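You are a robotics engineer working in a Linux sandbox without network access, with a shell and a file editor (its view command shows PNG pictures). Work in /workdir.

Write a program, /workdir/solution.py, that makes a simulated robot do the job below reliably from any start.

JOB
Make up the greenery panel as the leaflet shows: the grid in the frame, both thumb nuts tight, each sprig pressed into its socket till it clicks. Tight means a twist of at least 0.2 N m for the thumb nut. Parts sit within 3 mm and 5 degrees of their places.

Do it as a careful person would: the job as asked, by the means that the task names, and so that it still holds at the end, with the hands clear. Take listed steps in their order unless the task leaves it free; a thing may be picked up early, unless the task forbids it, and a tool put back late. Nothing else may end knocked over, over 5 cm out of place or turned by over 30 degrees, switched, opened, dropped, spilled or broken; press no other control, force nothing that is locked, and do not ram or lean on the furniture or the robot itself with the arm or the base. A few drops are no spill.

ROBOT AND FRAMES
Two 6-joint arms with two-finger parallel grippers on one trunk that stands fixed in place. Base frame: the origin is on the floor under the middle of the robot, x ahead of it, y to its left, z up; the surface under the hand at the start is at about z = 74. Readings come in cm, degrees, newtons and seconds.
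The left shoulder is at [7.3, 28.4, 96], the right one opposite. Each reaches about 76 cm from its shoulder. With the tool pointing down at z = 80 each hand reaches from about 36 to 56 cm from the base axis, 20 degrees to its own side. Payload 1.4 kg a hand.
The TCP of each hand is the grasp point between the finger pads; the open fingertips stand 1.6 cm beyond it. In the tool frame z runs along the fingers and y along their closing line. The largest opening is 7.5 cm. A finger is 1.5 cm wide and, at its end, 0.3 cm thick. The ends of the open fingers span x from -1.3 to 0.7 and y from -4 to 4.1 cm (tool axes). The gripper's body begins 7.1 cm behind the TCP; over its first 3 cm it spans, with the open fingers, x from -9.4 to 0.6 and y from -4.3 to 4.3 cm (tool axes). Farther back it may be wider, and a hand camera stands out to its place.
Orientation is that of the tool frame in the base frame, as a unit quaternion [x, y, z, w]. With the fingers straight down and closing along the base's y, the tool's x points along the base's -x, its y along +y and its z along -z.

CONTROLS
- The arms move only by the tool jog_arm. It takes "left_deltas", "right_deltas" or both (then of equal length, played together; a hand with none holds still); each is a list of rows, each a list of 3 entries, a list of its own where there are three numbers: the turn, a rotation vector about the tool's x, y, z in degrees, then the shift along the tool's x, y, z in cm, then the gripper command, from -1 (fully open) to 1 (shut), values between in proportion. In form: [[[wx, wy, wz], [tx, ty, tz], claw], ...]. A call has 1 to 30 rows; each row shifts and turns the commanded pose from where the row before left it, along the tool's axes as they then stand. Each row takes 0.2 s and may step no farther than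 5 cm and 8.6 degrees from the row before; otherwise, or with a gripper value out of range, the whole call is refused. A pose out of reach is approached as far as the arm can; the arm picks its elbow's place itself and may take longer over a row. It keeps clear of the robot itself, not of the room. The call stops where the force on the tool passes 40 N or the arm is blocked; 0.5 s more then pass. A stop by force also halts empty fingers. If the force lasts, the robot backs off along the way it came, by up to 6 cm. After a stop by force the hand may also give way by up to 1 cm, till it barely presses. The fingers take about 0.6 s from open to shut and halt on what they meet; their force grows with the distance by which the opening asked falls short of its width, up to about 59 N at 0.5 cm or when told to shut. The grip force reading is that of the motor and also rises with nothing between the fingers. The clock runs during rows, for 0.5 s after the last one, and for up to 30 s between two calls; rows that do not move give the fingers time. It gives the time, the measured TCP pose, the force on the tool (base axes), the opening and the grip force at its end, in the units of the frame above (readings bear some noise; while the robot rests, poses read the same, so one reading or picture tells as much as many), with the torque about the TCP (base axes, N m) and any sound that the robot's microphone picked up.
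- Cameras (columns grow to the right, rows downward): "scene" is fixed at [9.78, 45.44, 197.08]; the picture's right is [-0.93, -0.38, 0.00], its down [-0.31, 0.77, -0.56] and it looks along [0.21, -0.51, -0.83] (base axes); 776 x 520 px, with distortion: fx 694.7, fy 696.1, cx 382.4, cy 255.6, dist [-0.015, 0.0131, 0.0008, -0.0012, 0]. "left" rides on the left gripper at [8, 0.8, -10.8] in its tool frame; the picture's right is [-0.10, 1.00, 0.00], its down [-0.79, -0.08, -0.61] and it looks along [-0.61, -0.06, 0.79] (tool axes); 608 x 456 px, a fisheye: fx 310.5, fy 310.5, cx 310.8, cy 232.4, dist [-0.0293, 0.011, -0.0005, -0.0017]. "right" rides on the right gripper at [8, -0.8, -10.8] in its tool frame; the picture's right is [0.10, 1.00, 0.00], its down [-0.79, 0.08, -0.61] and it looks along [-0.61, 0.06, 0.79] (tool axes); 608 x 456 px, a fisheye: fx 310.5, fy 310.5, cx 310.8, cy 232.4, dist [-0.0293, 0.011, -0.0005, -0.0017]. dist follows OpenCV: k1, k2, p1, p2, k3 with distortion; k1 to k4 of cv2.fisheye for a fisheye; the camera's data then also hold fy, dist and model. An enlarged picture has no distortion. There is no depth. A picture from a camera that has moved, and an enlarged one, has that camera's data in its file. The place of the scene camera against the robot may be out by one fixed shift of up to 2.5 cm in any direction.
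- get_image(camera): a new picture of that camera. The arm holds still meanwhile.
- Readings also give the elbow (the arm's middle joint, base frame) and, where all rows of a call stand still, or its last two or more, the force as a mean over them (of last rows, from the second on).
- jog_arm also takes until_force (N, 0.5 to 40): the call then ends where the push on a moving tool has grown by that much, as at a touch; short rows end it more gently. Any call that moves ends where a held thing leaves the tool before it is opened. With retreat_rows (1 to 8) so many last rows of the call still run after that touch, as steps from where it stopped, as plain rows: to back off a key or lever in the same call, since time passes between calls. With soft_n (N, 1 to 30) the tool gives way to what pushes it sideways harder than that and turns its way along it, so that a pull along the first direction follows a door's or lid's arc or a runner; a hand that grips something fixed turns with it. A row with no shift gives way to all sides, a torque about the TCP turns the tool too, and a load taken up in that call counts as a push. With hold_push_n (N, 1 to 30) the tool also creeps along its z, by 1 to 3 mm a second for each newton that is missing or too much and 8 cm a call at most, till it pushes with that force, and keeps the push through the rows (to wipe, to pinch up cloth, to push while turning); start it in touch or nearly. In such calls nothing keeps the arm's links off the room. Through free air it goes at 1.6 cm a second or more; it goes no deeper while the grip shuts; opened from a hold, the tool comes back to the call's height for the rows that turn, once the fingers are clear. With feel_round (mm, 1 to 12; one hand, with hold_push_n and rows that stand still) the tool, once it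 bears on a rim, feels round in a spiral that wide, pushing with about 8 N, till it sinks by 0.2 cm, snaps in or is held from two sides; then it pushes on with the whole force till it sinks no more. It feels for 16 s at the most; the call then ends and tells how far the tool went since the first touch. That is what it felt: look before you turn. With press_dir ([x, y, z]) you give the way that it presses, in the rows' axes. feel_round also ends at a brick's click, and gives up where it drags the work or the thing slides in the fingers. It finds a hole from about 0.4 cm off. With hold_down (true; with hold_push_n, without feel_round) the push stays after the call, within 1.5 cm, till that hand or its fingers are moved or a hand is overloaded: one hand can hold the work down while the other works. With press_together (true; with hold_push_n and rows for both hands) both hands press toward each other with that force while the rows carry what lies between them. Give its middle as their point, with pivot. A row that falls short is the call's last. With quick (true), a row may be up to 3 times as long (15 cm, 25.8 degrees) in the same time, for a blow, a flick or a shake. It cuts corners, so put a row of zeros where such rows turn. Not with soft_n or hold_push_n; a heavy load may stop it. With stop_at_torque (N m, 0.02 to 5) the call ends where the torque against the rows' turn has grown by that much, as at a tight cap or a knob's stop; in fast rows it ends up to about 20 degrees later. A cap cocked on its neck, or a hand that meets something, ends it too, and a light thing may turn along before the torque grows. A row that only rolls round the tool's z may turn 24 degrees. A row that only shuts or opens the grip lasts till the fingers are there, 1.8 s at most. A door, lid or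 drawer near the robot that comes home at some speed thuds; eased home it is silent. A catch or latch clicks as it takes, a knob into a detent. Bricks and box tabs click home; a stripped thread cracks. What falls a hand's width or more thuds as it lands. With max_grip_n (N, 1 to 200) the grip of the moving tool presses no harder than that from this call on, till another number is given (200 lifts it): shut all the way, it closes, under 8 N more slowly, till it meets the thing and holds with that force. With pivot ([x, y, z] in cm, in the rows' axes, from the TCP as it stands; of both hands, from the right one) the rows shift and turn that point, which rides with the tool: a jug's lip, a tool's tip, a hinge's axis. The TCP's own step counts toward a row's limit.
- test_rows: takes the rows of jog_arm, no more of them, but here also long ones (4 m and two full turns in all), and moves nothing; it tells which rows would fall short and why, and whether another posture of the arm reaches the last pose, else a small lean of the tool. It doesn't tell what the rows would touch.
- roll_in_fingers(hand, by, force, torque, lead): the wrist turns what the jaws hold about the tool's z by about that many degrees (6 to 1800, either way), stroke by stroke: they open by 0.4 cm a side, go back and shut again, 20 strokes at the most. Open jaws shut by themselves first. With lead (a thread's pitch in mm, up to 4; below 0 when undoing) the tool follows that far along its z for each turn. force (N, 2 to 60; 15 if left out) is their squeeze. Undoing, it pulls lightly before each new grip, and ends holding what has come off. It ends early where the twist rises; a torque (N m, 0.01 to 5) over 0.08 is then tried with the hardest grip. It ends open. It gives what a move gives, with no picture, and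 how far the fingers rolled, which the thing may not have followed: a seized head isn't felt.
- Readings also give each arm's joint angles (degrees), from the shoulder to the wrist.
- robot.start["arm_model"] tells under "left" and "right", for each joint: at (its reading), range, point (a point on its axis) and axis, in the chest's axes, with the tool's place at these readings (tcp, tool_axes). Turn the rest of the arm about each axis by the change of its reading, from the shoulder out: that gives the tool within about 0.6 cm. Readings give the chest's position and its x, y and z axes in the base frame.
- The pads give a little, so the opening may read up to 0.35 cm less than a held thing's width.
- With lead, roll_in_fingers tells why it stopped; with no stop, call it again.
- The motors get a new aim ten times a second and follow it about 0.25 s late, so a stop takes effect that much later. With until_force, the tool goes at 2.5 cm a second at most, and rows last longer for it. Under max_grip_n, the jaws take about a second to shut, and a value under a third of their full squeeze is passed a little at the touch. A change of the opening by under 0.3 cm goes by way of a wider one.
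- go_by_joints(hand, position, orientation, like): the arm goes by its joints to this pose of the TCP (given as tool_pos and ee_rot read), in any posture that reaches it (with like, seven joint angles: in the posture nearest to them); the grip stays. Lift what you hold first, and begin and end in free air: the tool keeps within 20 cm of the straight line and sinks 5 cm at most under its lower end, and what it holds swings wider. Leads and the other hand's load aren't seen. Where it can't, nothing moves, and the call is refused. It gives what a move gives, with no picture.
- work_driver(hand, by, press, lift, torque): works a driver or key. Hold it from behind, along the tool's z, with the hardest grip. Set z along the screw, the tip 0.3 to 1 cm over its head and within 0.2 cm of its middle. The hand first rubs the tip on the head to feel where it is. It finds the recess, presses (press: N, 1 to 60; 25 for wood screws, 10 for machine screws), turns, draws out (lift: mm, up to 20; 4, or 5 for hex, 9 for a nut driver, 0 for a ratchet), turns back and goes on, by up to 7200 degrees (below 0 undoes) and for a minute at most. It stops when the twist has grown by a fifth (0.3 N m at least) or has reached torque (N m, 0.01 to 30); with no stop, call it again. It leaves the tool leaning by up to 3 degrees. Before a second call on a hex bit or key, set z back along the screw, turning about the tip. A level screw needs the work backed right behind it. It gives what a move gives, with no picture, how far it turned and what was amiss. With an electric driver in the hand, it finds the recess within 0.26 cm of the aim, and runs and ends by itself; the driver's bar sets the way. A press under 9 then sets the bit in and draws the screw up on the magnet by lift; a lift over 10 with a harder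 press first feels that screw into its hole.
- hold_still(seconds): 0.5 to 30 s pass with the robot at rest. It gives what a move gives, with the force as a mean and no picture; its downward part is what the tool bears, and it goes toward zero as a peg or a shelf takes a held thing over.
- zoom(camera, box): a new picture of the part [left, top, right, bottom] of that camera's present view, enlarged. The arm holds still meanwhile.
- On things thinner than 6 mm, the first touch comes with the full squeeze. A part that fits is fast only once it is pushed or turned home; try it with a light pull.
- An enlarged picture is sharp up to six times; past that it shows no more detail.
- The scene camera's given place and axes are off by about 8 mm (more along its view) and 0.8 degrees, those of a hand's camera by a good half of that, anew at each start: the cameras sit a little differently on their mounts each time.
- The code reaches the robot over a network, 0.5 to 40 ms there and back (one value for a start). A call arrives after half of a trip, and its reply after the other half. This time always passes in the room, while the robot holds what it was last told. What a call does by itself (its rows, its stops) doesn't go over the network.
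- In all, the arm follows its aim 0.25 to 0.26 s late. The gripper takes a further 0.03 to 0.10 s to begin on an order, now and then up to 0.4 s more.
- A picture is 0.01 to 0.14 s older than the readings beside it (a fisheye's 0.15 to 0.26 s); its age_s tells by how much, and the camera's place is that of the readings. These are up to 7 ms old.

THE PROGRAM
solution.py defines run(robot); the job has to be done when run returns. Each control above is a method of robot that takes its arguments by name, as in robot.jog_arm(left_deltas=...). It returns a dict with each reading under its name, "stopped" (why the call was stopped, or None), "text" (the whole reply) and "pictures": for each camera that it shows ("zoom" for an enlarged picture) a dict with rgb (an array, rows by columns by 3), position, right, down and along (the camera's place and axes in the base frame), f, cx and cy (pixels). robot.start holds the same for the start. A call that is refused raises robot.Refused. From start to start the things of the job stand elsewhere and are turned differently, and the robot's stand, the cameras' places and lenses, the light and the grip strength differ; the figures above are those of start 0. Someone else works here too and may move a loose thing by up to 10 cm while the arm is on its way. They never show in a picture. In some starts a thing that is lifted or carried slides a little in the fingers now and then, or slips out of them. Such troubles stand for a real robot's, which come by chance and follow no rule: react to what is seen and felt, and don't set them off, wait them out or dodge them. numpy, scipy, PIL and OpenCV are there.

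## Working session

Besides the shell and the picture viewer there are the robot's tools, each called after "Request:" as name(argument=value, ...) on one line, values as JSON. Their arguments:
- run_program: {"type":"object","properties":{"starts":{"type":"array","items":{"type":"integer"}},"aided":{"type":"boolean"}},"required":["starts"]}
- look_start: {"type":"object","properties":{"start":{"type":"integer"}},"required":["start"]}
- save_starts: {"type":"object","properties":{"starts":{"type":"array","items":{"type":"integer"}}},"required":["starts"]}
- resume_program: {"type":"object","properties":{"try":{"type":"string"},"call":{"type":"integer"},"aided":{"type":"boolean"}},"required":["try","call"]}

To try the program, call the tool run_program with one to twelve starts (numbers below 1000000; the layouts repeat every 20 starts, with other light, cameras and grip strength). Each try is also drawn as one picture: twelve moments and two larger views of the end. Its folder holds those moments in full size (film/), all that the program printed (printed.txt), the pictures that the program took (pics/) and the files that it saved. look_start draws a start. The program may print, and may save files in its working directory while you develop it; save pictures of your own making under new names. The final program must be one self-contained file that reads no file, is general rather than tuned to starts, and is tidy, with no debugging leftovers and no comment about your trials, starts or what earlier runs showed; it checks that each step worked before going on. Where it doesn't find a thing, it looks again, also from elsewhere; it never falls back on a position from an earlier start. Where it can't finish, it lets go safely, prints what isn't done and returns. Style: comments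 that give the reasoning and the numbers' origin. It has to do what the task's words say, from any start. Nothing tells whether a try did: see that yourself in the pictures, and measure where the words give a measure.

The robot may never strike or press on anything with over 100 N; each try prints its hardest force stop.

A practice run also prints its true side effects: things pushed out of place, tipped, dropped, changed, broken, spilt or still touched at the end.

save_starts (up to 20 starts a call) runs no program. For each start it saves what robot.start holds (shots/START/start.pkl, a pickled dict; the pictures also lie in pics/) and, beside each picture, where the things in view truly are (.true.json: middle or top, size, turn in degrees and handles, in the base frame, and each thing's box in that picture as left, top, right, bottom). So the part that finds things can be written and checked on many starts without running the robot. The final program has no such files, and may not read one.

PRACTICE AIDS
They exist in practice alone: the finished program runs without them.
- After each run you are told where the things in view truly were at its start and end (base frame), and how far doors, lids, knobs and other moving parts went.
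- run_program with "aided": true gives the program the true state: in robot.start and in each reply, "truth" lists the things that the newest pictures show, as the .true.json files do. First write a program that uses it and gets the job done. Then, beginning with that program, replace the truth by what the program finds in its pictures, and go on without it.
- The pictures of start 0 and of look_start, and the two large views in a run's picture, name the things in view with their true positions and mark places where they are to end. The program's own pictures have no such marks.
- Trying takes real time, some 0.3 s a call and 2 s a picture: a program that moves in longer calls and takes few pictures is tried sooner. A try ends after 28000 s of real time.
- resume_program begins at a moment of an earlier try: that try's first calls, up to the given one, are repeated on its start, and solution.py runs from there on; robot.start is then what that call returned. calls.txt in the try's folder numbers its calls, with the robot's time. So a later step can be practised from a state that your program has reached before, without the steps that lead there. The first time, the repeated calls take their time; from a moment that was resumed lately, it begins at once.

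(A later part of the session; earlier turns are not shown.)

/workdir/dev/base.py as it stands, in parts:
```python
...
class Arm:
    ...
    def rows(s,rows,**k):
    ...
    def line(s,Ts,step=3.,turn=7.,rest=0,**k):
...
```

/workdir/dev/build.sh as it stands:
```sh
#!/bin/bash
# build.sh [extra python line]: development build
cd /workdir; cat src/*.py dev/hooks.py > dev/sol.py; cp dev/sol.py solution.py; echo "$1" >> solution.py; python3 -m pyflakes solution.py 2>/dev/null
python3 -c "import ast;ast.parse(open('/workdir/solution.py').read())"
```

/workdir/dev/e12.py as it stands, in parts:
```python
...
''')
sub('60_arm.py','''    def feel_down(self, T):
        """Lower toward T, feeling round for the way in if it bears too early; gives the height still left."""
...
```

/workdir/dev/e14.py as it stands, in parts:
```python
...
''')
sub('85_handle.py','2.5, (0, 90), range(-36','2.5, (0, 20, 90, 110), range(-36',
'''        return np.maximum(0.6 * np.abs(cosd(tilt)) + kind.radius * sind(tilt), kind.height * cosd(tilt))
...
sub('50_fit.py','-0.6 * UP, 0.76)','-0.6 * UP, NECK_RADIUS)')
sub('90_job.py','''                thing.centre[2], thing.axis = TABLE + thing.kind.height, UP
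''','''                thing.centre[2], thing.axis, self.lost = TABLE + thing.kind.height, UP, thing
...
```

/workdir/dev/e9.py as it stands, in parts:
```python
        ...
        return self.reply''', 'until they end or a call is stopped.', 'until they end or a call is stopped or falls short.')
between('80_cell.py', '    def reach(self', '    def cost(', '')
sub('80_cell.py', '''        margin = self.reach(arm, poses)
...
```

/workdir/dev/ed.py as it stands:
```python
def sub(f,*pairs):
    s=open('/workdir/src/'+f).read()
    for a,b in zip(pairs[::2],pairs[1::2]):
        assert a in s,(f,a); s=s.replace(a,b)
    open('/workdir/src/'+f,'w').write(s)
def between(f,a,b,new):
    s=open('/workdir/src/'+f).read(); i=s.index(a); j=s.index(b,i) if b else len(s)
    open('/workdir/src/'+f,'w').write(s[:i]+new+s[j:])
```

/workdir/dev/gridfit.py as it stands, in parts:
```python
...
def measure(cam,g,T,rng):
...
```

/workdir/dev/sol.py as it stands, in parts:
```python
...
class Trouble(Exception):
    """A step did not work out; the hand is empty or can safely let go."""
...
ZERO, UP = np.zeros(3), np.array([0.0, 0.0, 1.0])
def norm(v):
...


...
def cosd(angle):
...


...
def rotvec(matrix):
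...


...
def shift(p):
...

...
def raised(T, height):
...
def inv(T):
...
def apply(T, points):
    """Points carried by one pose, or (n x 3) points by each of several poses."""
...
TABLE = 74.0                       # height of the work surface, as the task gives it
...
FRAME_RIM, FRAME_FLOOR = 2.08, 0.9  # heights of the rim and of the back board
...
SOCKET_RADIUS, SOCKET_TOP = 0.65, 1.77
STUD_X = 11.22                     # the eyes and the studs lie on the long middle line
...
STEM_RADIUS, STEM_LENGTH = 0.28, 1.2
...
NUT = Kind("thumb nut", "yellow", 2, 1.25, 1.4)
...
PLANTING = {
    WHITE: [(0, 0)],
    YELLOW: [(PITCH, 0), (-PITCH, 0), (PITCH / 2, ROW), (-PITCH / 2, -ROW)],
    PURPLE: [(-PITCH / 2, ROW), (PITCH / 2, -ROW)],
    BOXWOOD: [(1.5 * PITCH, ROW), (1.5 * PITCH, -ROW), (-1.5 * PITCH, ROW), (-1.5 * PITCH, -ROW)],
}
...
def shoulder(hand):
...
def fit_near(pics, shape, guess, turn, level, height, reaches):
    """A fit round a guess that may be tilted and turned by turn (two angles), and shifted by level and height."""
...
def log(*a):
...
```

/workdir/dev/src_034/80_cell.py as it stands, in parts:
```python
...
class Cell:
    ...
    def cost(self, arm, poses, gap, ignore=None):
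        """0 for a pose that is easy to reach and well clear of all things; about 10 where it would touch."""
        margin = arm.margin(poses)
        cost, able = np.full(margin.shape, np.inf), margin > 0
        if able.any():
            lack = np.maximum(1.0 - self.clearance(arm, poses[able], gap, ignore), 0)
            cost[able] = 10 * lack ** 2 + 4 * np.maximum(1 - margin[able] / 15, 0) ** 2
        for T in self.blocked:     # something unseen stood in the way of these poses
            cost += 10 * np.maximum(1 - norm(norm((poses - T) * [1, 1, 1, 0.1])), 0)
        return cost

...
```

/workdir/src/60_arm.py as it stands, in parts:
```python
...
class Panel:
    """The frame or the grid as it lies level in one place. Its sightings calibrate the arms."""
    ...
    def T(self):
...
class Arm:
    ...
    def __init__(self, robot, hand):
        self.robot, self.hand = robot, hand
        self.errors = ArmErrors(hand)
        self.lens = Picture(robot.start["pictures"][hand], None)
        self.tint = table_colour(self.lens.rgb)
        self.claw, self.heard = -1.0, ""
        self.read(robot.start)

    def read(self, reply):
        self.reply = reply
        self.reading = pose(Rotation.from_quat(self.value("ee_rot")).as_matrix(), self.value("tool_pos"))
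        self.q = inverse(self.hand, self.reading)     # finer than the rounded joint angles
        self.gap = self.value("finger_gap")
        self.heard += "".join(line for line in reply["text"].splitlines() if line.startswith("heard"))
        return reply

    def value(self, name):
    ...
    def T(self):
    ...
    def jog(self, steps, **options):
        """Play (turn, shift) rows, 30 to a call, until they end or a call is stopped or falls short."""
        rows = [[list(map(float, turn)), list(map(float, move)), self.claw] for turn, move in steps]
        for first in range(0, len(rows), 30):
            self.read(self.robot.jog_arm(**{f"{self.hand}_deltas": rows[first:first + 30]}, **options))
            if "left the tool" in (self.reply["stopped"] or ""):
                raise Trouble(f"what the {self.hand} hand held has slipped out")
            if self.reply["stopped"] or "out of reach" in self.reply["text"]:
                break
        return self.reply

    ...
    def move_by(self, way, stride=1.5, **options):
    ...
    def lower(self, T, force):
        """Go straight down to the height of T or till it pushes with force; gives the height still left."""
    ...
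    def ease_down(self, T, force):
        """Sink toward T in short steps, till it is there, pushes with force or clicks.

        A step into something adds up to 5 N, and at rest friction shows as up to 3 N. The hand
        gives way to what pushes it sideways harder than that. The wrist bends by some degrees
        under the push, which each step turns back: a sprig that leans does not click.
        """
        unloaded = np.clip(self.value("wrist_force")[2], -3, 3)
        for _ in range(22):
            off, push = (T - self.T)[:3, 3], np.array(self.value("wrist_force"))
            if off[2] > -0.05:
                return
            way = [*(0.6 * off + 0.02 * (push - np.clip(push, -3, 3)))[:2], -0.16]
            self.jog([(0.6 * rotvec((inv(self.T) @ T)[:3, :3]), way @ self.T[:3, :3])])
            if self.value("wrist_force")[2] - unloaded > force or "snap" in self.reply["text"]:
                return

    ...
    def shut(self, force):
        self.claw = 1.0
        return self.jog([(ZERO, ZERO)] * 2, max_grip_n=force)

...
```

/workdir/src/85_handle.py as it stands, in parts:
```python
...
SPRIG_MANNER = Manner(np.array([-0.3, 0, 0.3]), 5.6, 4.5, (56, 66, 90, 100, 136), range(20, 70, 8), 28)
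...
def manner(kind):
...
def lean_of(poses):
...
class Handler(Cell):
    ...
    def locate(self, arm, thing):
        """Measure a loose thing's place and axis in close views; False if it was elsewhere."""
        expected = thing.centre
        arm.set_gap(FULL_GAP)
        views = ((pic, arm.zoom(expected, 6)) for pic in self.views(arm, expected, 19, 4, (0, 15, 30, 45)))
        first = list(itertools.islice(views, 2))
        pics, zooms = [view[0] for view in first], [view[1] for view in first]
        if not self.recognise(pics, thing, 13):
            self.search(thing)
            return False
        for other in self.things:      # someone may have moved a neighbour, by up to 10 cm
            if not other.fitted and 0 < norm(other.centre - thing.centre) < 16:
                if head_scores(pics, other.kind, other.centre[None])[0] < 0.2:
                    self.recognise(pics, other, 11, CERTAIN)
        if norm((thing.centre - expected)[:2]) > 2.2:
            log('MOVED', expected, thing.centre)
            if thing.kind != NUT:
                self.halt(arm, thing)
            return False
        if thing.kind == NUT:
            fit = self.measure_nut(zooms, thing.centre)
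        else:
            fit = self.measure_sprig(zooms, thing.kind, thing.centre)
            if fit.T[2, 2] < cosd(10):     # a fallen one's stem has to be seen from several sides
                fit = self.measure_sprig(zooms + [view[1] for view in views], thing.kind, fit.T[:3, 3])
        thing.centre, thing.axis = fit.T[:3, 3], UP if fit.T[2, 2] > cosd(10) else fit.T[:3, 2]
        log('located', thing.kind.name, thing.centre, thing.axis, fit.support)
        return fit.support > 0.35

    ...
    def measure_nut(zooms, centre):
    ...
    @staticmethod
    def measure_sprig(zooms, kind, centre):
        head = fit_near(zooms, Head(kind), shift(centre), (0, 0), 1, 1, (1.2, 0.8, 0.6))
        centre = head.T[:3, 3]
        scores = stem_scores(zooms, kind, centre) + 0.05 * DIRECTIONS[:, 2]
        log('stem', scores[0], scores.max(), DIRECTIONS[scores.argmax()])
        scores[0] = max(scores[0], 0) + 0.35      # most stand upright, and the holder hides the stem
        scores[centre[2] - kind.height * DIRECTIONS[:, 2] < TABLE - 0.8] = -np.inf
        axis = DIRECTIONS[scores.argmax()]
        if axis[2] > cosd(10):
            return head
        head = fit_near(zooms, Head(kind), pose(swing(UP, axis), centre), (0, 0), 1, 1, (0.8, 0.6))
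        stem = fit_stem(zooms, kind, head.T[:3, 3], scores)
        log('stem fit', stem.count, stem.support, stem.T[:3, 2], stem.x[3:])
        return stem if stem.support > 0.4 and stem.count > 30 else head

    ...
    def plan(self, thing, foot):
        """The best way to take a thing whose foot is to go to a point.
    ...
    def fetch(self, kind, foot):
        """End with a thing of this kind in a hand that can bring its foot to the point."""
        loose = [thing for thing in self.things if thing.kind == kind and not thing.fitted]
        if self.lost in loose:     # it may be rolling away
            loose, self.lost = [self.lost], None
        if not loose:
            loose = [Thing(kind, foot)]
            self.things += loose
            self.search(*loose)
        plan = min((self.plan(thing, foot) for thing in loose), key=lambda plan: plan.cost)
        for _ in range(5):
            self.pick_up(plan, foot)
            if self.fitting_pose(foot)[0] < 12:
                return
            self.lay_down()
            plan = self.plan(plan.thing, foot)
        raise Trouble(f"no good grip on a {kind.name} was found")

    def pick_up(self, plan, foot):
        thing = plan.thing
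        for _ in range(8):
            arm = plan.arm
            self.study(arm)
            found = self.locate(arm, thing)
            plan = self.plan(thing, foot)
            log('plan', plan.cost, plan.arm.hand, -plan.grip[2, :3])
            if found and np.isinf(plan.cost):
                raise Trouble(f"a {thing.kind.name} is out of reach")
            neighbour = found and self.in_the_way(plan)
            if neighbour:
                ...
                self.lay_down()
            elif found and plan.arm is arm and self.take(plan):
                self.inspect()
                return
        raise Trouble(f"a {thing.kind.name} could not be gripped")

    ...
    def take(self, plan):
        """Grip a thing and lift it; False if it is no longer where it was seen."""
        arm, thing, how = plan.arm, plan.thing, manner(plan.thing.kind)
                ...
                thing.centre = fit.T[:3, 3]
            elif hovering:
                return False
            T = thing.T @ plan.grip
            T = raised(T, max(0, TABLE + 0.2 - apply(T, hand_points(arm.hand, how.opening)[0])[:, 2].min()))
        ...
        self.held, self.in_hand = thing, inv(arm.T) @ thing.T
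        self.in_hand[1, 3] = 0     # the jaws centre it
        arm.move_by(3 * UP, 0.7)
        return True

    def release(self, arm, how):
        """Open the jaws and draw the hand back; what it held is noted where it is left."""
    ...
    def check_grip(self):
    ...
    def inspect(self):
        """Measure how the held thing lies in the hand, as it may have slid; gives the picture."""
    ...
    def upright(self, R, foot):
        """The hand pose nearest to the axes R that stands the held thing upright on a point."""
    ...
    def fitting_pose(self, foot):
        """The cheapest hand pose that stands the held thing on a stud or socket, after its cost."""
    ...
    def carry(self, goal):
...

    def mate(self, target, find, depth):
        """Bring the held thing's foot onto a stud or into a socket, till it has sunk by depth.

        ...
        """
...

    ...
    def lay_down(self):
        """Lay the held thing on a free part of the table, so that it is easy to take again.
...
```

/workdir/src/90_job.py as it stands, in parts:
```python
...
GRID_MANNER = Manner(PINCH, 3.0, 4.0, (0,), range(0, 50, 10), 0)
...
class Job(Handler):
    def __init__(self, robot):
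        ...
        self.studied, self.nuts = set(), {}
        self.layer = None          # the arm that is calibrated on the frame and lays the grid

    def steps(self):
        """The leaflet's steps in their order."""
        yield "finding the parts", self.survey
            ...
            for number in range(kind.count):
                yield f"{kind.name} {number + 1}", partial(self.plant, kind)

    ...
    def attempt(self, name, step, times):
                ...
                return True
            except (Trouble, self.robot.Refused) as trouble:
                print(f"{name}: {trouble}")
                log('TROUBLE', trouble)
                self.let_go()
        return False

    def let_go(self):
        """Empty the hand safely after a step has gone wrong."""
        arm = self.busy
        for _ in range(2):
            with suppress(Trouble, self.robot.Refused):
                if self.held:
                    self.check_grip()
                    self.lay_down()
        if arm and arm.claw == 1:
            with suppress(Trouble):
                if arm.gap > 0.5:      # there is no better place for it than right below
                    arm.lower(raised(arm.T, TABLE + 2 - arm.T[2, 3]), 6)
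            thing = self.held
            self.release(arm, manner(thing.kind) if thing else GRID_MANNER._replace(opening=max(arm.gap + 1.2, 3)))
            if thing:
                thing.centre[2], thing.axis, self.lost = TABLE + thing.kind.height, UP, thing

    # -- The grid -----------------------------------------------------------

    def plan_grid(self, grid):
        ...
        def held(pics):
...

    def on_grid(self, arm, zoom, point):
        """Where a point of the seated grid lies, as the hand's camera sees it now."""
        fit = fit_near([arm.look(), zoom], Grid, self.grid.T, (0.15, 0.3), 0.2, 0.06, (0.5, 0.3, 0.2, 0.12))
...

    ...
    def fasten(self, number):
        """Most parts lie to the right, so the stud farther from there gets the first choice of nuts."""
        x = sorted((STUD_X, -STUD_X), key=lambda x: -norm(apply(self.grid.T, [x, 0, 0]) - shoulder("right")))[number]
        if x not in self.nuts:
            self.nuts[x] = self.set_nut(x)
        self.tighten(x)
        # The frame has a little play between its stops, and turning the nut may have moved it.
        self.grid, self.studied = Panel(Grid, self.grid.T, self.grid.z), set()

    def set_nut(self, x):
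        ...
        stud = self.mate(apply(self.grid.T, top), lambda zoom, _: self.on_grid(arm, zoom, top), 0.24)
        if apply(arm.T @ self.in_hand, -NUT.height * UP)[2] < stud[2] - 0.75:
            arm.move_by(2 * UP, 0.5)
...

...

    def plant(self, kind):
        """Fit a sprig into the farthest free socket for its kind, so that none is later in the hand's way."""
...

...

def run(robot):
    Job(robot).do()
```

```bash
cd /workdir/dev; cat > e16.py <<'E'
from ed import *
sub('85_handle.py',
'''        if thing.kind == NUT:
            fit = self.measure_nut(zooms, thing.centre)
        else:
            fit = self.measure_sprig(zooms, thing.kind, thing.centre)
            if fit.T[2, 2] < cosd(10):     # a fallen one's stem has to be seen from several sides
                fit = self.measure_sprig(zooms + [view[1] for view in views], thing.kind, fit.T[:3, 3])
''','''        measure = self.measure_nut if thing.kind == NUT else partial(self.measure_sprig, thing.kind)
        fit = measure(zooms, thing.centre)
        if fit.T[2, 2] < cosd(10) or fit.support < 0.6:     # a fallen or unclear one has to be seen from more sides
            fit = measure(zooms + [view[1] for view in views], fit.T[:3, 3])
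''',
'def measure_sprig(zooms, kind, centre):','def measure_sprig(kind, zooms, centre):',
'''            if self.fitting_pose(foot)[0] < 12:
''','''            if self.is_mated(foot) or self.fitting_pose(foot)[0] < 12:
''',
'''                self.inspect()
                return
''','''                if not self.is_mated(foot):     # one that has fallen into its place would lift the panel
                    arm.move_by(3 * UP, 0.7)
                    self.inspect()
                return
''',
'"""Grip a thing and lift it; False','"""Grip a thing; False',
'''            elif hovering:
                return False
''','''            elif hovering:         # if only its background hides it, it will show from another side
                self.blocked.append(thing.T @ plan.grip)
                return False
''',
'''        self.in_hand[1, 3] = 0     # the jaws centre it
        arm.move_by(3 * UP, 0.7)
''','''        self.in_hand[1, 3] = 0     # the jaws centre it
''',
'''    def mate(self, target, find, depth):
''','''    def held_foot(self):
        return apply(self.busy.T @ self.in_hand, -self.held.kind.height * UP)

    def is_mated(self, target):
        """Whether the held thing stands on a stud or in a socket; beside one, its foot is 0.9 cm or more off."""
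        offset = self.held_foot() - target
        return norm(offset[:2]) < 0.55 and offset[2] < 0

    def mate(self, target, find, depth):
''',
'''        arm = self.busy
        self.carry(raised(self.fitting_pose(target)[1], 0.9))
''','''        arm = self.busy
        if self.is_mated(target):
            return target
        self.carry(raised(self.fitting_pose(target)[1], 0.9))
''')
sub('80_cell.py',"# something unseen stood in the way of these poses","# these poses have failed before")
sub('90_job.py',
'partial(self.plant, kind)','partial(self.plant, kind, number)',
'''                self.let_go()
        return False
''','''                self.let_go()
                self.doubt_grid()
        return False
''',
'''        arm = self.busy
        for _ in range(2):
            with suppress(Trouble, self.robot.Refused):
                if self.held:
                    self.check_grip()
                    self.lay_down()
        if arm and arm.claw == 1:
            with suppress(Trouble):
                if arm.gap > 0.5:      # there is no better place for it than right below
                    arm.lower(raised(arm.T, TABLE + 2 - arm.T[2, 3]), 6)
            thing = self.held
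            self.release(arm, manner(thing.kind) if thing else GRID_MANNER._replace(opening=max(arm.gap + 1.2, 3)))
            if thing:
                thing.centre[2], thing.axis, self.lost = TABLE + thing.kind.height, UP, thing
''','''        arm = self.busy
        for _ in range(2):
            with suppress(Trouble):
                if self.held and not arm.clicked:
                    self.check_grip()
                    self.lay_down()
        if arm and arm.claw == 1:
            thing = self.held
            with suppress(Trouble):
                if arm.gap > 0.5:      # there is no better place for it than right below
                    arm.lower(raised(arm.T, TABLE + 2 - arm.T[2, 3]), 6)
            with suppress(Trouble):
                self.release(arm, manner(thing.kind) if thing else GRID_MANNER._replace(opening=max(arm.gap + 1.2, 3)))
            if thing:
                thing.centre[2], thing.axis, self.lost = TABLE + thing.kind.height, UP, thing
                thing.fitted = arm.clicked and thing.kind != NUT
''',
'''            except (Trouble, self.robot.Refused) as trouble:''','''            except Trouble as trouble:''',
'''    def on_grid(self, arm, zoom, point):
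''','''    def doubt_grid(self):
        """Have the seated grid measured anew: the frame has a little play between its stops."""
        if self.studied:
            self.grid, self.studied = Panel(Grid, self.grid.T, self.grid.z), set()

    def on_grid(self, arm, zoom, point):
''',
'''        # The frame has a little play between its stops, and turning the nut may have moved it.
        self.grid, self.studied = Panel(Grid, self.grid.T, self.grid.z), set()
''','''        self.doubt_grid()
''',
'''apply(arm.T @ self.in_hand, -NUT.height * UP)[2] < stud[2] - 0.75''','''self.held_foot()[2] < stud[2] - 0.75''',
)
between('90_job.py','    def plant(self, kind):','\n\ndef run(robot)','''    def plant(self, kind, number):
        """Fit a sprig. The sockets farthest from the parts come first, so that no sprig is later in the hand's way."""
        if sum(thing.fitted for thing in self.things if thing.kind == kind) > number:
            return
        top = sorted(([*xy, SOCKET_TOP] for xy in PLANTING[kind]), key=self.nearness)[number]
        self.fetch(kind, apply(self.grid.T, top))
        arm = self.busy

        def find_socket(zoom, near):
            fit = fit_near([zoom], Socket, shift(near), (0, 0), 0.25, 0.04, (0.5, 0.3, 0.15, 0.1))
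            log(' socket', fit.count, fit.support, fit.x[3:])
            return fit.T[:3, 3] if fit.support > 0.35 else near

        for _ in range(2):         # it may have gone down beside the socket
            socket = self.mate(apply(self.grid.T, top), find_socket, 0.5)
            home = self.upright(arm.T[:3, :3], [*self.held_foot()[:2], socket[2] - STEM_LENGTH])
            if not arm.clicked:
                arm.ease_down(raised(home, -0.6), 18)     # it clicks at about 7 N, more if the stem rubs
            log(' press', (arm.T - home)[:3, 3], rotvec((inv(home) @ arm.T)[:3, :3]), int(lean_of(home)), arm.value('wrist_force'), arm.clicked)
            if not arm.clicked:
                arm.move_by(0.6 * UP, 0.2)                # it may still click as the wrist straightens
            if arm.clicked:
                self.held.fitted = True
                self.release(arm, SPRIG_MANNER._replace(opening=5.2))
                return
            arm.move_by(3 * UP, 0.5)
        raise Trouble(f"the {kind.name} does not click")
''')
sub('90_job.py',
'''        """Most parts lie to the right, so the stud farther from there gets the first choice of nuts."""
        x = sorted((STUD_X, -STUD_X), key=lambda x: -norm(apply(self.grid.T, [x, 0, 0]) - shoulder("right")))[number]
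''','''        """Fit a nut. The stud farther from the parts gets the first choice of nuts."""
        x = sorted((STUD_X, -STUD_X), key=lambda x: self.nearness([x, 0, 0]))[number]
''',
'''    def doubt_grid(self):
''','''    def nearness(self, point):
        """How near a point of the grid, as it was seated, is to the right arm's side, where most parts lie."""
        return -norm(apply(self.loose_grid, point) - shoulder("right"))

    def doubt_grid(self):
''')
sub('60_arm.py',
'''        self.claw, self.heard = -1.0, ""
''','''        self.claw = -1.0
        self.clicked = False       # whether a catch was heard to snap since the fingers last shut
''',
'''        self.heard += "".join(line for line in reply["text"].splitlines() if line.startswith("heard"))
''','''        self.clicked |= any(line.startswith("heard") and "snap" in line for line in reply["text"].splitlines())
''',
'''            self.read(self.robot.jog_arm(**{f"{self.hand}_deltas": rows[first:first + 30]}, **options))
''','''            try:
                self.read(self.robot.jog_arm(**{f"{self.hand}_deltas": rows[first:first + 30]}, **options))
            except self.robot.Refused as refusal:
                raise Trouble(f"a move was refused: {refusal}") from refusal
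''',
'''> force or "snap" in self.reply["text"]:''','''> force or self.clicked:''',
'''        self.claw = 1.0
''','''        self.claw, self.clicked = 1.0, False
''')
E
python3 e16.py; grep -n 'heard\|Refused' ../src/*.py; grep -h 'heard' ../runs/03[4-7]*/log.txt | sed 's/.*heard/heard/' | sort | uniq -c
```

```text
../src/60_arm.py:73:        self.clicked = False       # whether a catch was heard to snap since the fingers last shut
../src/60_arm.py:81:        self.clicked |= any(line.startswith("heard") and "snap" in line for line in reply["text"].splitlines())
../src/60_arm.py:97:            except self.robot.Refused as refusal:
    134 heard: snap
      1 heard: snap', 'stopped in row 2 (right hand): it sank and bears again, or is held from two sides; the commanded pose is now the measured one'] [ 0.07  0.19 -1.23] [-1.2, 0.9, -0.1]
      1 heard: snap', 'stopped in row 2 (right hand): it sank and bears again, or is held from two sides; the commanded pose is now the measured one'] [ 0.17  0.09 -1.12] [0.2, 0.3, 2.5]
      1 heard: snap', 'stopped in row 2 (right hand): it sank and bears again, or is held from two sides; the commanded pose is now the measured one'] [-0.04 -0.01 -1.13] [-0.3, 0.4, 1.0]
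      1 heard: snap', 'stopped in row 2 (right hand): it sank and bears again, or is held from two sides; the commanded pose is now the measured one'] [-0.18  0.34 -0.72] [1.3, -0.2, 4.3]
      1 heard: snap', 'stopped in row 2 (right hand): it sank and bears again, or is held from two sides; the commanded pose is now the measured one'] [-0.25  0.29 -1.13] [1.2, -1.5, 1.1]
      1 heard: snap', 'stopped in row 2 (right hand): it sank and bears again, or is held from two sides; the commanded pose is now the measured one'] [-0.28  0.06 -1.17] [2.2, 1.2, 1.1]
      1 heard: snap', 'stopped in row 2 (right hand): it sank and bears again, or is held from two sides; the commanded pose is now the measured one'] [-0.33  0.05 -1.22] [2.7, 0.1, 3.3]
      1 heard: thud
      2 heard: thud, thud
```

```bash
cd /workdir/dev; cat > e17.py <<'E'
from ed import *
sub('60_arm.py',
'''            try:
                self.read(self.robot.jog_arm(**{f"{self.hand}_deltas": rows[first:first + 30]}, **options))
            except self.robot.Refused as refusal:
                raise Trouble(f"a move was refused: {refusal}") from refusal
''','''            self.read(self.robot.jog_arm(**{f"{self.hand}_deltas": rows[first:first + 30]}, **options))
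''')
sub('90_job.py',
'except Trouble as trouble','except self.mishaps as trouble',
'suppress(Trouble)','suppress(*self.mishaps)',
'''lays the grid

''','''lays the grid
        self.mishaps = (Trouble, robot.Refused, ValueError)     # the last from a fit with nothing to go by

''',
'''                thing.centre[2], thing.axis, self.lost = TABLE + thing.kind.height, UP, thing
                thing.fitted = arm.clicked and thing.kind != NUT
''','''                self.lost, thing.axis, thing.fitted = thing, UP, arm.clicked
                thing.centre[2] = TABLE + thing.kind.height + thing.fitted * (FRAME_FLOOR + SOCKET_TOP - STEM_LENGTH)
''',
'''        if sum(thing.fitted for thing in self.things if thing.kind == kind) > number:
            return
        top = sorted(([*xy, SOCKET_TOP] for xy in PLANTING[kind]), key=self.nearness)[number]
''','''        top = sorted(([*xy, SOCKET_TOP] for xy in PLANTING[kind]), key=self.nearness)[number]
        if any(thing.fitted and norm((thing.centre - apply(self.grid.T, top))[:2]) < 2 for thing in self.things):
            return
''')
E
python3 e17.py; cd ..; dev/build.sh "STEP_CALLS=400"
```

```text
(no output)
```

Request:
run_program(starts=[75,77,78,79,76,68,67,74])

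```text
start 75: the program ran to its end; ended at 1095 s after 756 calls; force stops 0; side effects: none; picture: runs/038_start75/film.png
truly, at the start (base frame, cm): lattice grid middle [42.5, 7.4, 74.9], turned -88.0 degrees; thumb nut middle [24.4, -31.5, 75.0], turned 4.0 degrees; thumb nut middle [39.4, -9.3, 75.0], turned -143.0 degrees; boxwood sprig middle [33.8, -62.0, 76.7], turned 179.0 degrees; purple flower sprig middle [37.9, -49.7, 77.1], turned -90.0 degrees; yellow grass sprig middle [23.9, -21.1, 76.7], turned -119.0 degrees; boxwood sprig middle [62.1, -49.6, 76.7], turned 94.0 degrees; yellow grass sprig middle [39.9, -64.7, 76.7], turned -2.0 degrees; white flower sprig middle [21.2, -62.9, 76.7], turned -13.0 degrees; yellow grass sprig middle [59.5, -57.8, 76.7], turned -12.0 degrees; boxwood sprig middle [21.7, -56.3, 77.1], turned -90.0 degrees; yellow grass sprig middle [17.5, -48.3, 76.7], turned -150.0 degrees; purple flower sprig middle [27.1, -49.7, 77.1], turned -90.0 degrees; boxwood sprig middle [21.0, -37.6, 76.7], turned 108.0 degrees; purple tier middle [25.7, -75.0, 76.5], turned -90.0 degrees; sprig holder middle [35.2, -53.0, 74.8], turned -90.0 degrees
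truly, at the end (base frame, cm): lattice grid middle [39.2, -28.0, 75.8], turned 90.0 degrees; thumb nut middle [39.3, -16.7, 76.7], turned 100.0 degrees; thumb nut middle [39.1, -39.1, 76.7], turned -155.0 degrees; boxwood sprig middle [45.1, -38.3, 78.3], turned -102.0 degrees; purple flower sprig middle [33.3, -31.4, 78.3], turned -149.0 degrees; yellow grass sprig middle [45.1, -31.5, 78.3], turned -159.0 degrees; boxwood sprig middle [45.2, -17.9, 78.3], turned 173.0 degrees; yellow grass sprig middle [39.3, -21.2, 78.3], turned 88.0 degrees; white flower sprig middle [39.2, -28.0, 78.3], turned 57.0 degrees; yellow grass sprig middle [39.2, -34.8, 78.3], turned 96.0 degrees; boxwood sprig middle [33.4, -17.8, 78.3], turned 10.0 degrees; yellow grass sprig middle [33.3, -24.6, 78.3], turned -111.0 degrees; purple flower sprig middle [45.1, -24.7, 78.3], turned -20.0 degrees; boxwood sprig middle [33.3, -38.2, 78.3], turned -93.0 degrees; brown box right back ear middle [21.5, 46.0, 74.1], turned to 0.0 degrees (shut 90.0, open 0.0); brown box right lid wing middle [22.5, 34.9, 74.1], turned to 0.0 degrees (shut 90.0, open 0.0)
truly, parts that move: brown box lid turns from 90 (shut) to 0 (open) degrees: 0 at the start, 0 to 0 on the way, 0 at the end; brown box right lid wing turns from 90 (shut) to 0 (open) degrees: 0 at the start, 0 to 0 on the way, 0 at the end; brown box right back ear turns from 90 (shut) to 0 (open) degrees: 0 at the start, 0 to 0 on the way, 0 at the end; brown box lid flap turns from 90 (shut) to 0 (open) degrees: 0 at the start, 0 to 0 on the way, 0 at the end
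The panel is made up.

start 77: the program ran to its end; ended at 1133 s after 784 calls; force stops 0; side effects: none; picture: runs/038_start77/film.png
truly, at the start (base frame, cm): lattice grid middle [41.3, 21.8, 74.9], turned -13.0 degrees; thumb nut middle [57.7, -1.3, 75.0], turned -24.0 degrees; thumb nut middle [28.7, -5.5, 75.0], turned 90.0 degrees; boxwood sprig middle [65.4, -39.9, 76.7], turned 65.0 degrees; purple flower sprig middle [56.2, -33.4, 76.7], turned 0.0 degrees; yellow grass sprig middle [24.6, -31.0, 76.7], turned 27.0 degrees; boxwood sprig middle [48.3, -41.3, 77.1], turned -90.0 degrees; yellow grass sprig middle [28.1, -21.1, 76.7], turned -173.0 degrees; white flower sprig middle [40.3, -31.4, 76.7], turned 0.0 degrees; yellow grass sprig middle [52.1, -49.0, 76.7], turned -147.0 degrees; boxwood sprig middle [24.8, -47.4, 76.7], turned 125.0 degrees; yellow grass sprig middle [34.1, -47.3, 76.7], turned -160.0 degrees; purple flower sprig middle [58.3, -40.3, 76.7], turned 10.0 degrees; boxwood sprig middle [48.3, -34.7, 77.1], turned -90.0 degrees; sprig holder middle [40.2, -38.0, 74.8], turned -90.0 degrees; wall frame middle [44.2, -13.0, 75.3], turned -90.0 degrees
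truly, at the end (base frame, cm): lattice grid middle [44.2, -12.9, 75.8], turned -90.0 degrees; thumb nut middle [44.1, -24.2, 76.7], turned -115.0 degrees; thumb nut middle [44.3, -1.8, 76.7], turned 108.0 degrees; boxwood sprig middle [50.0, -23.1, 78.3], turned 155.0 degrees; purple flower sprig middle [50.1, -9.5, 78.3], turned -30.0 degrees; yellow grass sprig middle [44.2, -6.1, 78.3], turned 156.0 degrees; boxwood sprig middle [38.4, -2.6, 78.3], turned 1.0 degrees; yellow grass sprig middle [50.1, -16.3, 78.3], turned -93.0 degrees; white flower sprig middle [44.2, -12.9, 78.3], turned 150.0 degrees; yellow grass sprig middle [38.3, -9.4, 78.3], turned -56.0 degrees; boxwood sprig middle [50.2, -2.7, 78.3], turned -55.0 degrees; yellow grass sprig middle [44.1, -19.7, 78.3], turned 19.0 degrees; purple flower sprig middle [38.3, -16.2, 78.3], turned 30.0 degrees; boxwood sprig middle [38.2, -23.0, 78.3], turned 180.0 degrees; brown box right lid wing middle [27.5, 49.9, 74.1], turned to 0.0 degrees (shut 90.0, open 0.0); brown box lid flap middle [37.2, 40.0, 74.1], turned to 0.0 degrees (shut 90.0, open 0.0)
truly, parts that move: brown box lid flap turns from 90 (shut) to 0 (open) degrees: 0 at the start, 0 to 0 on the way, 0 at the end; brown box right lid wing turns from 90 (shut) to 0 (open) degrees: 0 at the start, 0 to 0 on the way, 0 at the end; brown box lid turns from 90 (shut) to 0 (open) degrees: 0 at the start, 0 to 0 on the way, 0 at the end
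The panel is made up.

start 78: the program ran to its end; ended at 1187 s after 797 calls; force stops 0; side effects: none; picture: runs/038_start78/film.png
truly, at the start (base frame, cm): lattice grid middle [40.8, 11.7, 74.9], turned 137.0 degrees; thumb nut middle [28.7, -9.3, 75.0], turned -157.0 degrees; thumb nut middle [24.1, -27.4, 75.0], turned -108.0 degrees; boxwood sprig middle [60.6, -58.1, 76.7], turned -112.0 degrees; purple flower sprig middle [33.9, -59.1, 76.7], turned 112.0 degrees; yellow grass sprig middle [26.7, -38.6, 76.7], turned 97.0 degrees; boxwood sprig middle [36.7, -41.7, 76.7], turned 92.0 degrees; yellow grass sprig middle [47.1, -59.2, 76.7], turned 86.0 degrees; white flower sprig middle [23.2, -58.1, 76.7], turned -92.0 degrees; yellow grass sprig middle [29.3, -20.2, 76.7], turned -161.0 degrees; boxwood sprig middle [26.7, -51.3, 77.1], turned -90.0 degrees; yellow grass sprig middle [56.2, -46.9, 76.7], turned -160.0 degrees; purple flower sprig middle [30.4, -31.4, 76.7], turned 90.0 degrees; boxwood sprig middle [48.3, -44.7, 77.1], turned -90.0 degrees; sprig holder middle [40.2, -48.0, 74.8], turned -90.0 degrees; wall frame middle [44.2, -23.0, 75.3], turned -90.0 degrees
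truly, at the end (base frame, cm): lattice grid middle [44.1, -23.1, 75.8], turned 90.0 degrees; thumb nut middle [44.1, -34.2, 76.7], turned -165.0 degrees; thumb nut middle [44.2, -11.8, 76.7], turned 47.0 degrees; boxwood sprig middle [38.1, -33.2, 78.3], turned -23.0 degrees; purple flower sprig middle [38.2, -26.4, 78.3], turned -158.0 degrees; yellow grass sprig middle [50.0, -26.5, 78.3], turned -143.0 degrees; boxwood sprig middle [50.1, -12.9, 78.3], turned -177.0 degrees; yellow grass sprig middle [44.0, -29.9, 78.3], turned -116.0 degrees; white flower sprig middle [44.1, -23.1, 78.3], turned -17.0 degrees; yellow grass sprig middle [44.2, -16.3, 78.3], turned -51.0 degrees; boxwood sprig middle [49.9, -33.3, 78.3], turned 30.0 degrees; yellow grass sprig middle [38.2, -19.6, 78.3], turned -130.0 degrees; purple flower sprig middle [50.0, -19.7, 78.3], turned 100.0 degrees; boxwood sprig middle [38.3, -12.8, 78.3], turned -99.0 degrees; brown box right lid wing middle [27.5, 39.9, 74.1], turned to 0.0 degrees (shut 90.0, open 0.0); brown box right back ear middle [26.5, 51.0, 74.1], turned to 0.0 degrees (shut 90.0, open 0.0)
truly, parts that move: brown box lid flap turns from 90 (shut) to 0 (open) degrees: 0 at the start, 0 to 0 on the way, 0 at the end; brown box right lid wing turns from 90 (shut) to 0 (open) degrees: 0 at the start, 0 to 0 on the way, 0 at the end; brown box lid turns from 90 (shut) to 0 (open) degrees: 0 at the start, 0 to 0 on the way, 0 at the end; brown box back wall turns from 90 (shut) to 0 (open) degrees: -0 at the start, -0 to -0 on the way, -0 at the end; brown box right back ear turns from 90 (shut) to 0 (open) degrees: 0 at the start, 0 to 0 on the way, 0 at the end
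The panel is made up.

start 79: the program ran to its end; ended at 1447 s after 1045 calls; force stops 0; side effects: none; picture: runs/038_start79/film.png
truly, at the start (base frame, cm): lattice grid middle [22.1, 48.7, 74.9], turned 40.0 degrees; thumb nut middle [23.7, 3.9, 75.0], turned 178.0 degrees; thumb nut middle [55.9, -18.3, 75.0], turned -75.0 degrees; boxwood sprig middle [51.9, -13.6, 77.1], turned -45.0 degrees; purple flower sprig middle [54.9, -1.3, 77.1], turned -45.0 degrees; yellow grass sprig middle [35.6, -11.2, 76.7], turned 52.0 degrees; boxwood sprig middle [66.6, -8.5, 76.7], turned 122.0 degrees; yellow grass sprig middle [59.5, -5.9, 77.1], turned -45.0 degrees; white flower sprig middle [74.2, 13.3, 76.7], turned 89.0 degrees; yellow grass sprig middle [40.3, -2.0, 76.7], turned 33.0 degrees; boxwood sprig middle [41.6, -16.1, 76.7], turned -74.0 degrees; yellow grass sprig middle [61.4, -14.2, 76.7], turned 33.0 degrees; purple flower sprig middle [32.2, -0.3, 76.7], turned 176.0 degrees; boxwood sprig middle [73.3, -2.0, 76.7], turned 32.0 degrees; wall frame middle [40.4, 15.0, 75.3], turned -45.0 degrees; leaflet middle [58.3, 38.5, 87.3], turned -38.0 degrees
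truly, at the end (base frame, cm): lattice grid middle [40.3, 15.0, 75.8], turned 135.0 degrees; thumb nut middle [32.4, 22.9, 76.7], turned -56.0 degrees; thumb nut middle [48.2, 7.1, 76.7], turned -97.0 degrees; boxwood sprig middle [28.9, 18.1, 78.3], turned 64.0 degrees; purple flower sprig middle [38.5, 8.5, 78.3], turned 4.0 degrees; yellow grass sprig middle [46.9, 16.8, 78.3], turned 151.0 degrees; boxwood sprig middle [51.7, 12.0, 78.3], turned -178.0 degrees; yellow grass sprig middle [33.7, 13.3, 78.3], turned 24.0 degrees; white flower sprig middle [40.3, 15.0, 78.3], turned 128.0 degrees; yellow grass sprig middle [35.5, 19.8, 78.3], turned -28.0 degrees; boxwood sprig middle [37.3, 26.4, 78.3], turned 85.0 degrees; yellow grass sprig middle [45.1, 10.2, 78.3], turned 131.0 degrees; purple flower sprig middle [42.1, 21.6, 78.3], turned -115.0 degrees; boxwood sprig middle [43.3, 3.6, 78.3], turned 76.0 degrees; leaflet middle [58.3, 38.5, 87.3], turned -38.0 degrees; wall frame middle [40.3, 15.0, 75.3], turned -45.0 degrees
truly, parts that move: brown box lid flap turns from 90 (shut) to 0 (open) degrees: 0 at the start, 0 to 0 on the way, 0 at the end; brown box lid turns from 90 (shut) to 0 (open) degrees: 0 at the start, 0 to 0 on the way, 0 at the end; brown box left lid wing turns from 90 (shut) to 0 (open) degrees: 0 at the start, 0 to 0 on the way, 0 at the end
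boxwood sprig 4: the boxwood sprig does not click
The panel is made up.

start 76: the program ran to its end; ended at 1421 s after 1037 calls; force stops 0; side effects: none; picture: runs/038_start76/film.png
truly, at the start (base frame, cm): lattice grid middle [52.7, 32.7, 74.9], turned 76.0 degrees; thumb nut middle [31.6, 13.1, 75.0], turned 62.0 degrees; thumb nut middle [31.4, -14.4, 75.0], turned 23.0 degrees; boxwood sprig middle [37.4, -30.5, 77.1], turned -91.0 degrees; purple flower sprig middle [42.9, -24.0, 77.1], turned 111.0 degrees; yellow grass sprig middle [52.6, -38.8, 76.7], turned 43.0 degrees; boxwood sprig middle [53.5, -30.9, 77.1], turned -91.0 degrees; yellow grass sprig middle [67.7, -34.2, 76.7], turned 42.0 degrees; white flower sprig middle [35.8, -19.3, 76.8], turned -100.0 degrees; yellow grass sprig middle [59.1, -24.4, 77.1], turned -91.0 degrees; boxwood sprig middle [44.1, -36.6, 76.7], turned 101.0 degrees; yellow grass sprig middle [35.7, -38.2, 76.7], turned 60.0 degrees; purple flower sprig middle [63.4, -7.0, 76.7], turned -79.0 degrees; boxwood sprig middle [53.7, -24.3, 77.1], turned -91.0 degrees; sprig holder middle [45.5, -27.4, 74.8], turned -91.0 degrees; purple tier middle [35.7, -50.0, 76.5], turned -90.0 degrees
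truly, at the end (base frame, cm): lattice grid middle [49.2, -2.9, 75.8], turned 90.0 degrees; thumb nut middle [49.2, 8.2, 76.7], turned -74.0 degrees; thumb nut middle [49.1, -14.2, 76.7], turned 60.0 degrees; boxwood sprig middle [55.0, -13.2, 78.3], turned 8.0 degrees; purple flower sprig middle [55.1, 0.4, 78.3], turned 62.0 degrees; yellow grass sprig middle [49.2, 3.9, 78.3], turned -177.0 degrees; boxwood sprig middle [43.3, 7.3, 78.3], turned 19.0 degrees; yellow grass sprig middle [49.2, -9.7, 78.3], turned 73.0 degrees; white flower sprig middle [49.2, -2.9, 78.3], turned 86.0 degrees; yellow grass sprig middle [43.3, 0.5, 78.3], turned -33.0 degrees; boxwood sprig middle [55.1, 7.2, 78.3], turned -119.0 degrees; yellow grass sprig middle [55.1, -6.4, 78.3], turned 180.0 degrees; purple flower sprig middle [43.3, -6.3, 78.3], turned -49.0 degrees; boxwood sprig middle [43.2, -13.1, 78.3], turned -100.0 degrees; purple tier middle [35.7, -50.0, 76.5], turned -90.0 degrees; brown box right lid wing middle [32.5, 59.9, 74.1], turned to 0.0 degrees (shut 90.0, open 0.0)
truly, parts that move: brown box lid flap turns from 90 (shut) to 0 (open) degrees: 0 at the start, 0 to 0 on the way, 0 at the end; brown box right lid wing turns from 90 (shut) to 0 (open) degrees: 0 at the start, 0 to 0 on the way, 0 at the end
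thumb nut 1: the nut is not on its stud
The panel is made up.

start 68: the program ran to its end; ended at 1431 s after 1040 calls; force stops 0; side effects: none; picture: runs/038_start68/film.png
truly, at the start (base frame, cm): lattice grid middle [47.7, 14.0, 74.9], turned 156.0 degrees; thumb nut middle [28.2, -7.3, 75.0], turned 143.0 degrees; thumb nut middle [32.5, -15.7, 75.0], turned -111.0 degrees; boxwood sprig middle [35.8, -52.0, 76.7], turned -176.0 degrees; purple flower sprig middle [47.9, -39.7, 77.1], turned -90.0 degrees; yellow grass sprig middle [52.6, -55.2, 76.7], turned -6.0 degrees; boxwood sprig middle [60.7, -55.1, 76.7], turned 123.0 degrees; yellow grass sprig middle [26.1, -42.2, 76.7], turned -70.0 degrees; white flower sprig middle [32.2, -30.7, 76.8], turned 150.0 degrees; yellow grass sprig middle [64.6, -42.6, 76.7], turned 86.0 degrees; boxwood sprig middle [28.8, -51.1, 76.7], turned -124.0 degrees; yellow grass sprig middle [30.2, -27.6, 76.7], turned -23.0 degrees; purple flower sprig middle [44.1, -54.6, 76.7], turned -55.0 degrees; boxwood sprig middle [63.1, -24.5, 76.7], turned -167.0 degrees; purple tier middle [35.7, -65.0, 76.5], turned -90.0 degrees; yellow tier middle [35.7, -80.0, 76.5], turned -90.0 degrees
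truly, at the end (base frame, cm): lattice grid middle [49.1, -18.0, 75.8], turned 89.0 degrees; thumb nut middle [49.3, -6.8, 76.7], turned -156.0 degrees; thumb nut middle [49.1, -29.2, 76.7], turned -87.0 degrees; boxwood sprig middle [43.4, -7.7, 78.3], turned 4.0 degrees; purple flower sprig middle [43.2, -21.3, 78.3], turned -61.0 degrees; yellow grass sprig middle [49.2, -11.2, 78.3], turned 124.0 degrees; boxwood sprig middle [43.1, -28.1, 78.3], turned -127.0 degrees; yellow grass sprig middle [55.0, -21.5, 78.3], turned -80.0 degrees; white flower sprig middle [49.1, -18.0, 78.3], turned -32.0 degrees; yellow grass sprig middle [43.3, -14.5, 78.3], turned -174.0 degrees; boxwood sprig middle [54.9, -28.3, 78.3], turned -14.0 degrees; yellow grass sprig middle [49.1, -24.8, 78.3], turned 102.0 degrees; purple flower sprig middle [55.1, -14.7, 78.3], turned 75.0 degrees; boxwood sprig middle [55.2, -7.9, 78.3], turned -108.0 degrees; brown box right lid wing middle [32.5, 44.9, 74.1], turned to 0.0 degrees (shut 90.0, open 0.0); brown box right back ear middle [31.5, 56.0, 74.1], turned to 0.0 degrees (shut 90.0, open 0.0)
truly, parts that move: brown box lid flap turns from 90 (shut) to 0 (open) degrees: 0 at the start, 0 to 0 on the way, 0 at the end; brown box right back ear turns from 90 (shut) to 0 (open) degrees: 0 at the start, 0 to 0 on the way, 0 at the end; brown box right lid wing turns from 90 (shut) to 0 (open) degrees: 0 at the start, 0 to 0 on the way, 0 at the end; brown box lid turns from 90 (shut) to 0 (open) degrees: 0 at the start, 0 to 0 on the way, 0 at the end
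yellow sprig 3: the yellow sprig does not click
The panel is made up.

start 67: the program ran to its end; ended at 1207 s after 850 calls; force stops 0; side effects: none; picture: runs/038_start67/film.png
truly, at the start (base frame, cm): lattice grid middle [47.3, 21.6, 74.9], turned -4.0 degrees; thumb nut middle [62.9, -11.0, 75.0], turned -10.0 degrees; thumb nut middle [32.3, 3.1, 75.0], turned 17.0 degrees; boxwood sprig middle [51.8, -43.0, 76.7], turned -165.0 degrees; purple flower sprig middle [70.7, -38.9, 76.7], turned 139.0 degrees; yellow grass sprig middle [31.7, -29.7, 77.1], turned -90.0 degrees; boxwood sprig middle [53.3, -36.3, 77.1], turned -90.0 degrees; yellow grass sprig middle [47.9, -36.3, 77.1], turned -90.0 degrees; white flower sprig middle [37.1, -44.3, 76.7], turned -85.0 degrees; yellow grass sprig middle [71.1, -32.8, 76.7], turned 101.0 degrees; boxwood sprig middle [43.7, -44.7, 76.7], turned 6.0 degrees; yellow grass sprig middle [33.1, -21.5, 76.7], turned 153.0 degrees; purple flower sprig middle [30.4, -41.6, 76.7], turned -27.0 degrees; boxwood sprig middle [51.9, -26.9, 76.7], turned 53.0 degrees; yellow tier middle [35.7, -70.0, 76.5], turned -90.0 degrees; purple tier middle [35.7, -55.0, 76.5], turned -90.0 degrees
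truly, at the end (base frame, cm): lattice grid middle [49.2, -7.9, 75.8], turned -91.0 degrees; thumb nut middle [49.1, -19.2, 76.7], turned 166.0 degrees; thumb nut middle [49.3, 3.2, 76.7], turned -165.0 degrees; boxwood sprig middle [55.2, 2.2, 78.3], turned -36.0 degrees; purple flower sprig middle [43.3, -11.3, 78.3], turned -172.0 degrees; yellow grass sprig middle [55.1, -11.4, 78.3], turned -1.0 degrees; boxwood sprig middle [43.2, -18.1, 78.3], turned 60.0 degrees; yellow grass sprig middle [49.1, -14.7, 78.3], turned -1.0 degrees; white flower sprig middle [49.2, -7.9, 78.3], turned 35.0 degrees; yellow grass sprig middle [43.3, -4.5, 78.3], turned -55.0 degrees; boxwood sprig middle [43.4, 2.3, 78.3], turned 116.0 degrees; yellow grass sprig middle [49.3, -1.1, 78.3], turned -88.0 degrees; purple flower sprig middle [55.1, -4.6, 78.3], turned 143.0 degrees; boxwood sprig middle [55.0, -18.2, 78.3], turned 143.0 degrees; brown box right lid wing middle [32.5, 54.9, 74.1], turned to 0.0 degrees (shut 90.0, open 0.0); purple tier middle [35.7, -55.0, 76.5], turned -90.0 degrees
truly, parts that move: brown box right lid wing turns from 90 (shut) to 0 (open) degrees: 0 at the start, 0 to 0 on the way, 0 at the end; brown box lid flap turns from 90 (shut) to 0 (open) degrees: 0 at the start, 0 to 0 on the way, 0 at the end
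The panel is made up.

start 74: the program ran to its end; ended at 1208 s after 892 calls; force stops 0; side effects: none; picture: runs/038_start74/film.png
truly, at the start (base frame, cm): lattice grid middle [46.1, 26.2, 74.9], turned -106.0 degrees; thumb nut middle [30.0, 1.8, 75.0], turned 99.0 degrees; thumb nut middle [34.8, 7.7, 75.0], turned 103.0 degrees; boxwood sprig middle [53.3, -45.2, 76.7], turned -82.0 degrees; purple flower sprig middle [51.7, -26.6, 75.7], turned 117.0 degrees; yellow grass sprig middle [28.2, -22.7, 76.7], turned -20.0 degrees; boxwood sprig middle [61.4, -42.3, 76.7], turned -100.0 degrees; yellow grass sprig middle [44.5, -38.6, 76.7], turned -98.0 degrees; white flower sprig middle [30.8, -44.8, 76.7], turned 70.0 degrees; yellow grass sprig middle [73.9, -34.4, 76.7], turned -168.0 degrees; boxwood sprig middle [31.7, -36.3, 77.1], turned -90.0 degrees; yellow grass sprig middle [44.4, -44.9, 76.7], turned -97.0 degrees; purple flower sprig middle [38.8, -27.1, 76.7], turned -46.0 degrees; boxwood sprig middle [59.9, -27.2, 76.7], turned -50.0 degrees; sprig holder middle [45.2, -33.0, 74.8], turned -90.0 degrees; purple tier middle [35.7, -55.0, 76.5], turned -90.0 degrees
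truly, at the end (base frame, cm): lattice grid middle [49.1, -8.0, 75.8], turned -90.0 degrees; thumb nut middle [49.1, 3.3, 76.7], turned 128.0 degrees; thumb nut middle [49.1, -19.1, 76.7], turned 167.0 degrees; boxwood sprig middle [55.1, -18.1, 78.3], turned 27.0 degrees; purple flower sprig middle [43.3, -11.4, 78.3], turned 81.0 degrees; yellow grass sprig middle [55.1, -11.3, 78.3], turned 71.0 degrees; boxwood sprig middle [43.2, 2.2, 78.3], turned -11.0 degrees; yellow grass sprig middle [49.2, -14.8, 78.3], turned -137.0 degrees; white flower sprig middle [49.1, -8.0, 78.3], turned -140.0 degrees; yellow grass sprig middle [43.2, -4.6, 78.3], turned -154.0 degrees; boxwood sprig middle [43.3, -18.2, 78.3], turned -90.0 degrees; yellow grass sprig middle [49.1, -1.2, 78.3], turned 54.0 degrees; purple flower sprig middle [55.0, -4.5, 78.3], turned 34.0 degrees; boxwood sprig middle [55.0, 2.3, 78.3], turned -29.0 degrees; brown box right lid wing middle [32.5, 54.9, 74.1], turned to 0.0 degrees (shut 90.0, open 0.0); purple tier middle [35.7, -55.0, 76.5], turned -90.0 degrees
truly, parts that move: brown box right lid wing turns from 90 (shut) to 0 (open) degrees: 0 at the start, 0 to 0 on the way, 0 at the end; brown box lid flap turns from 90 (shut) to 0 (open) degrees: 0 at the start, 0 to 0 on the way, 0 at the end
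yellow sprig 4: the yellow sprig does not click
The panel is made up.
```

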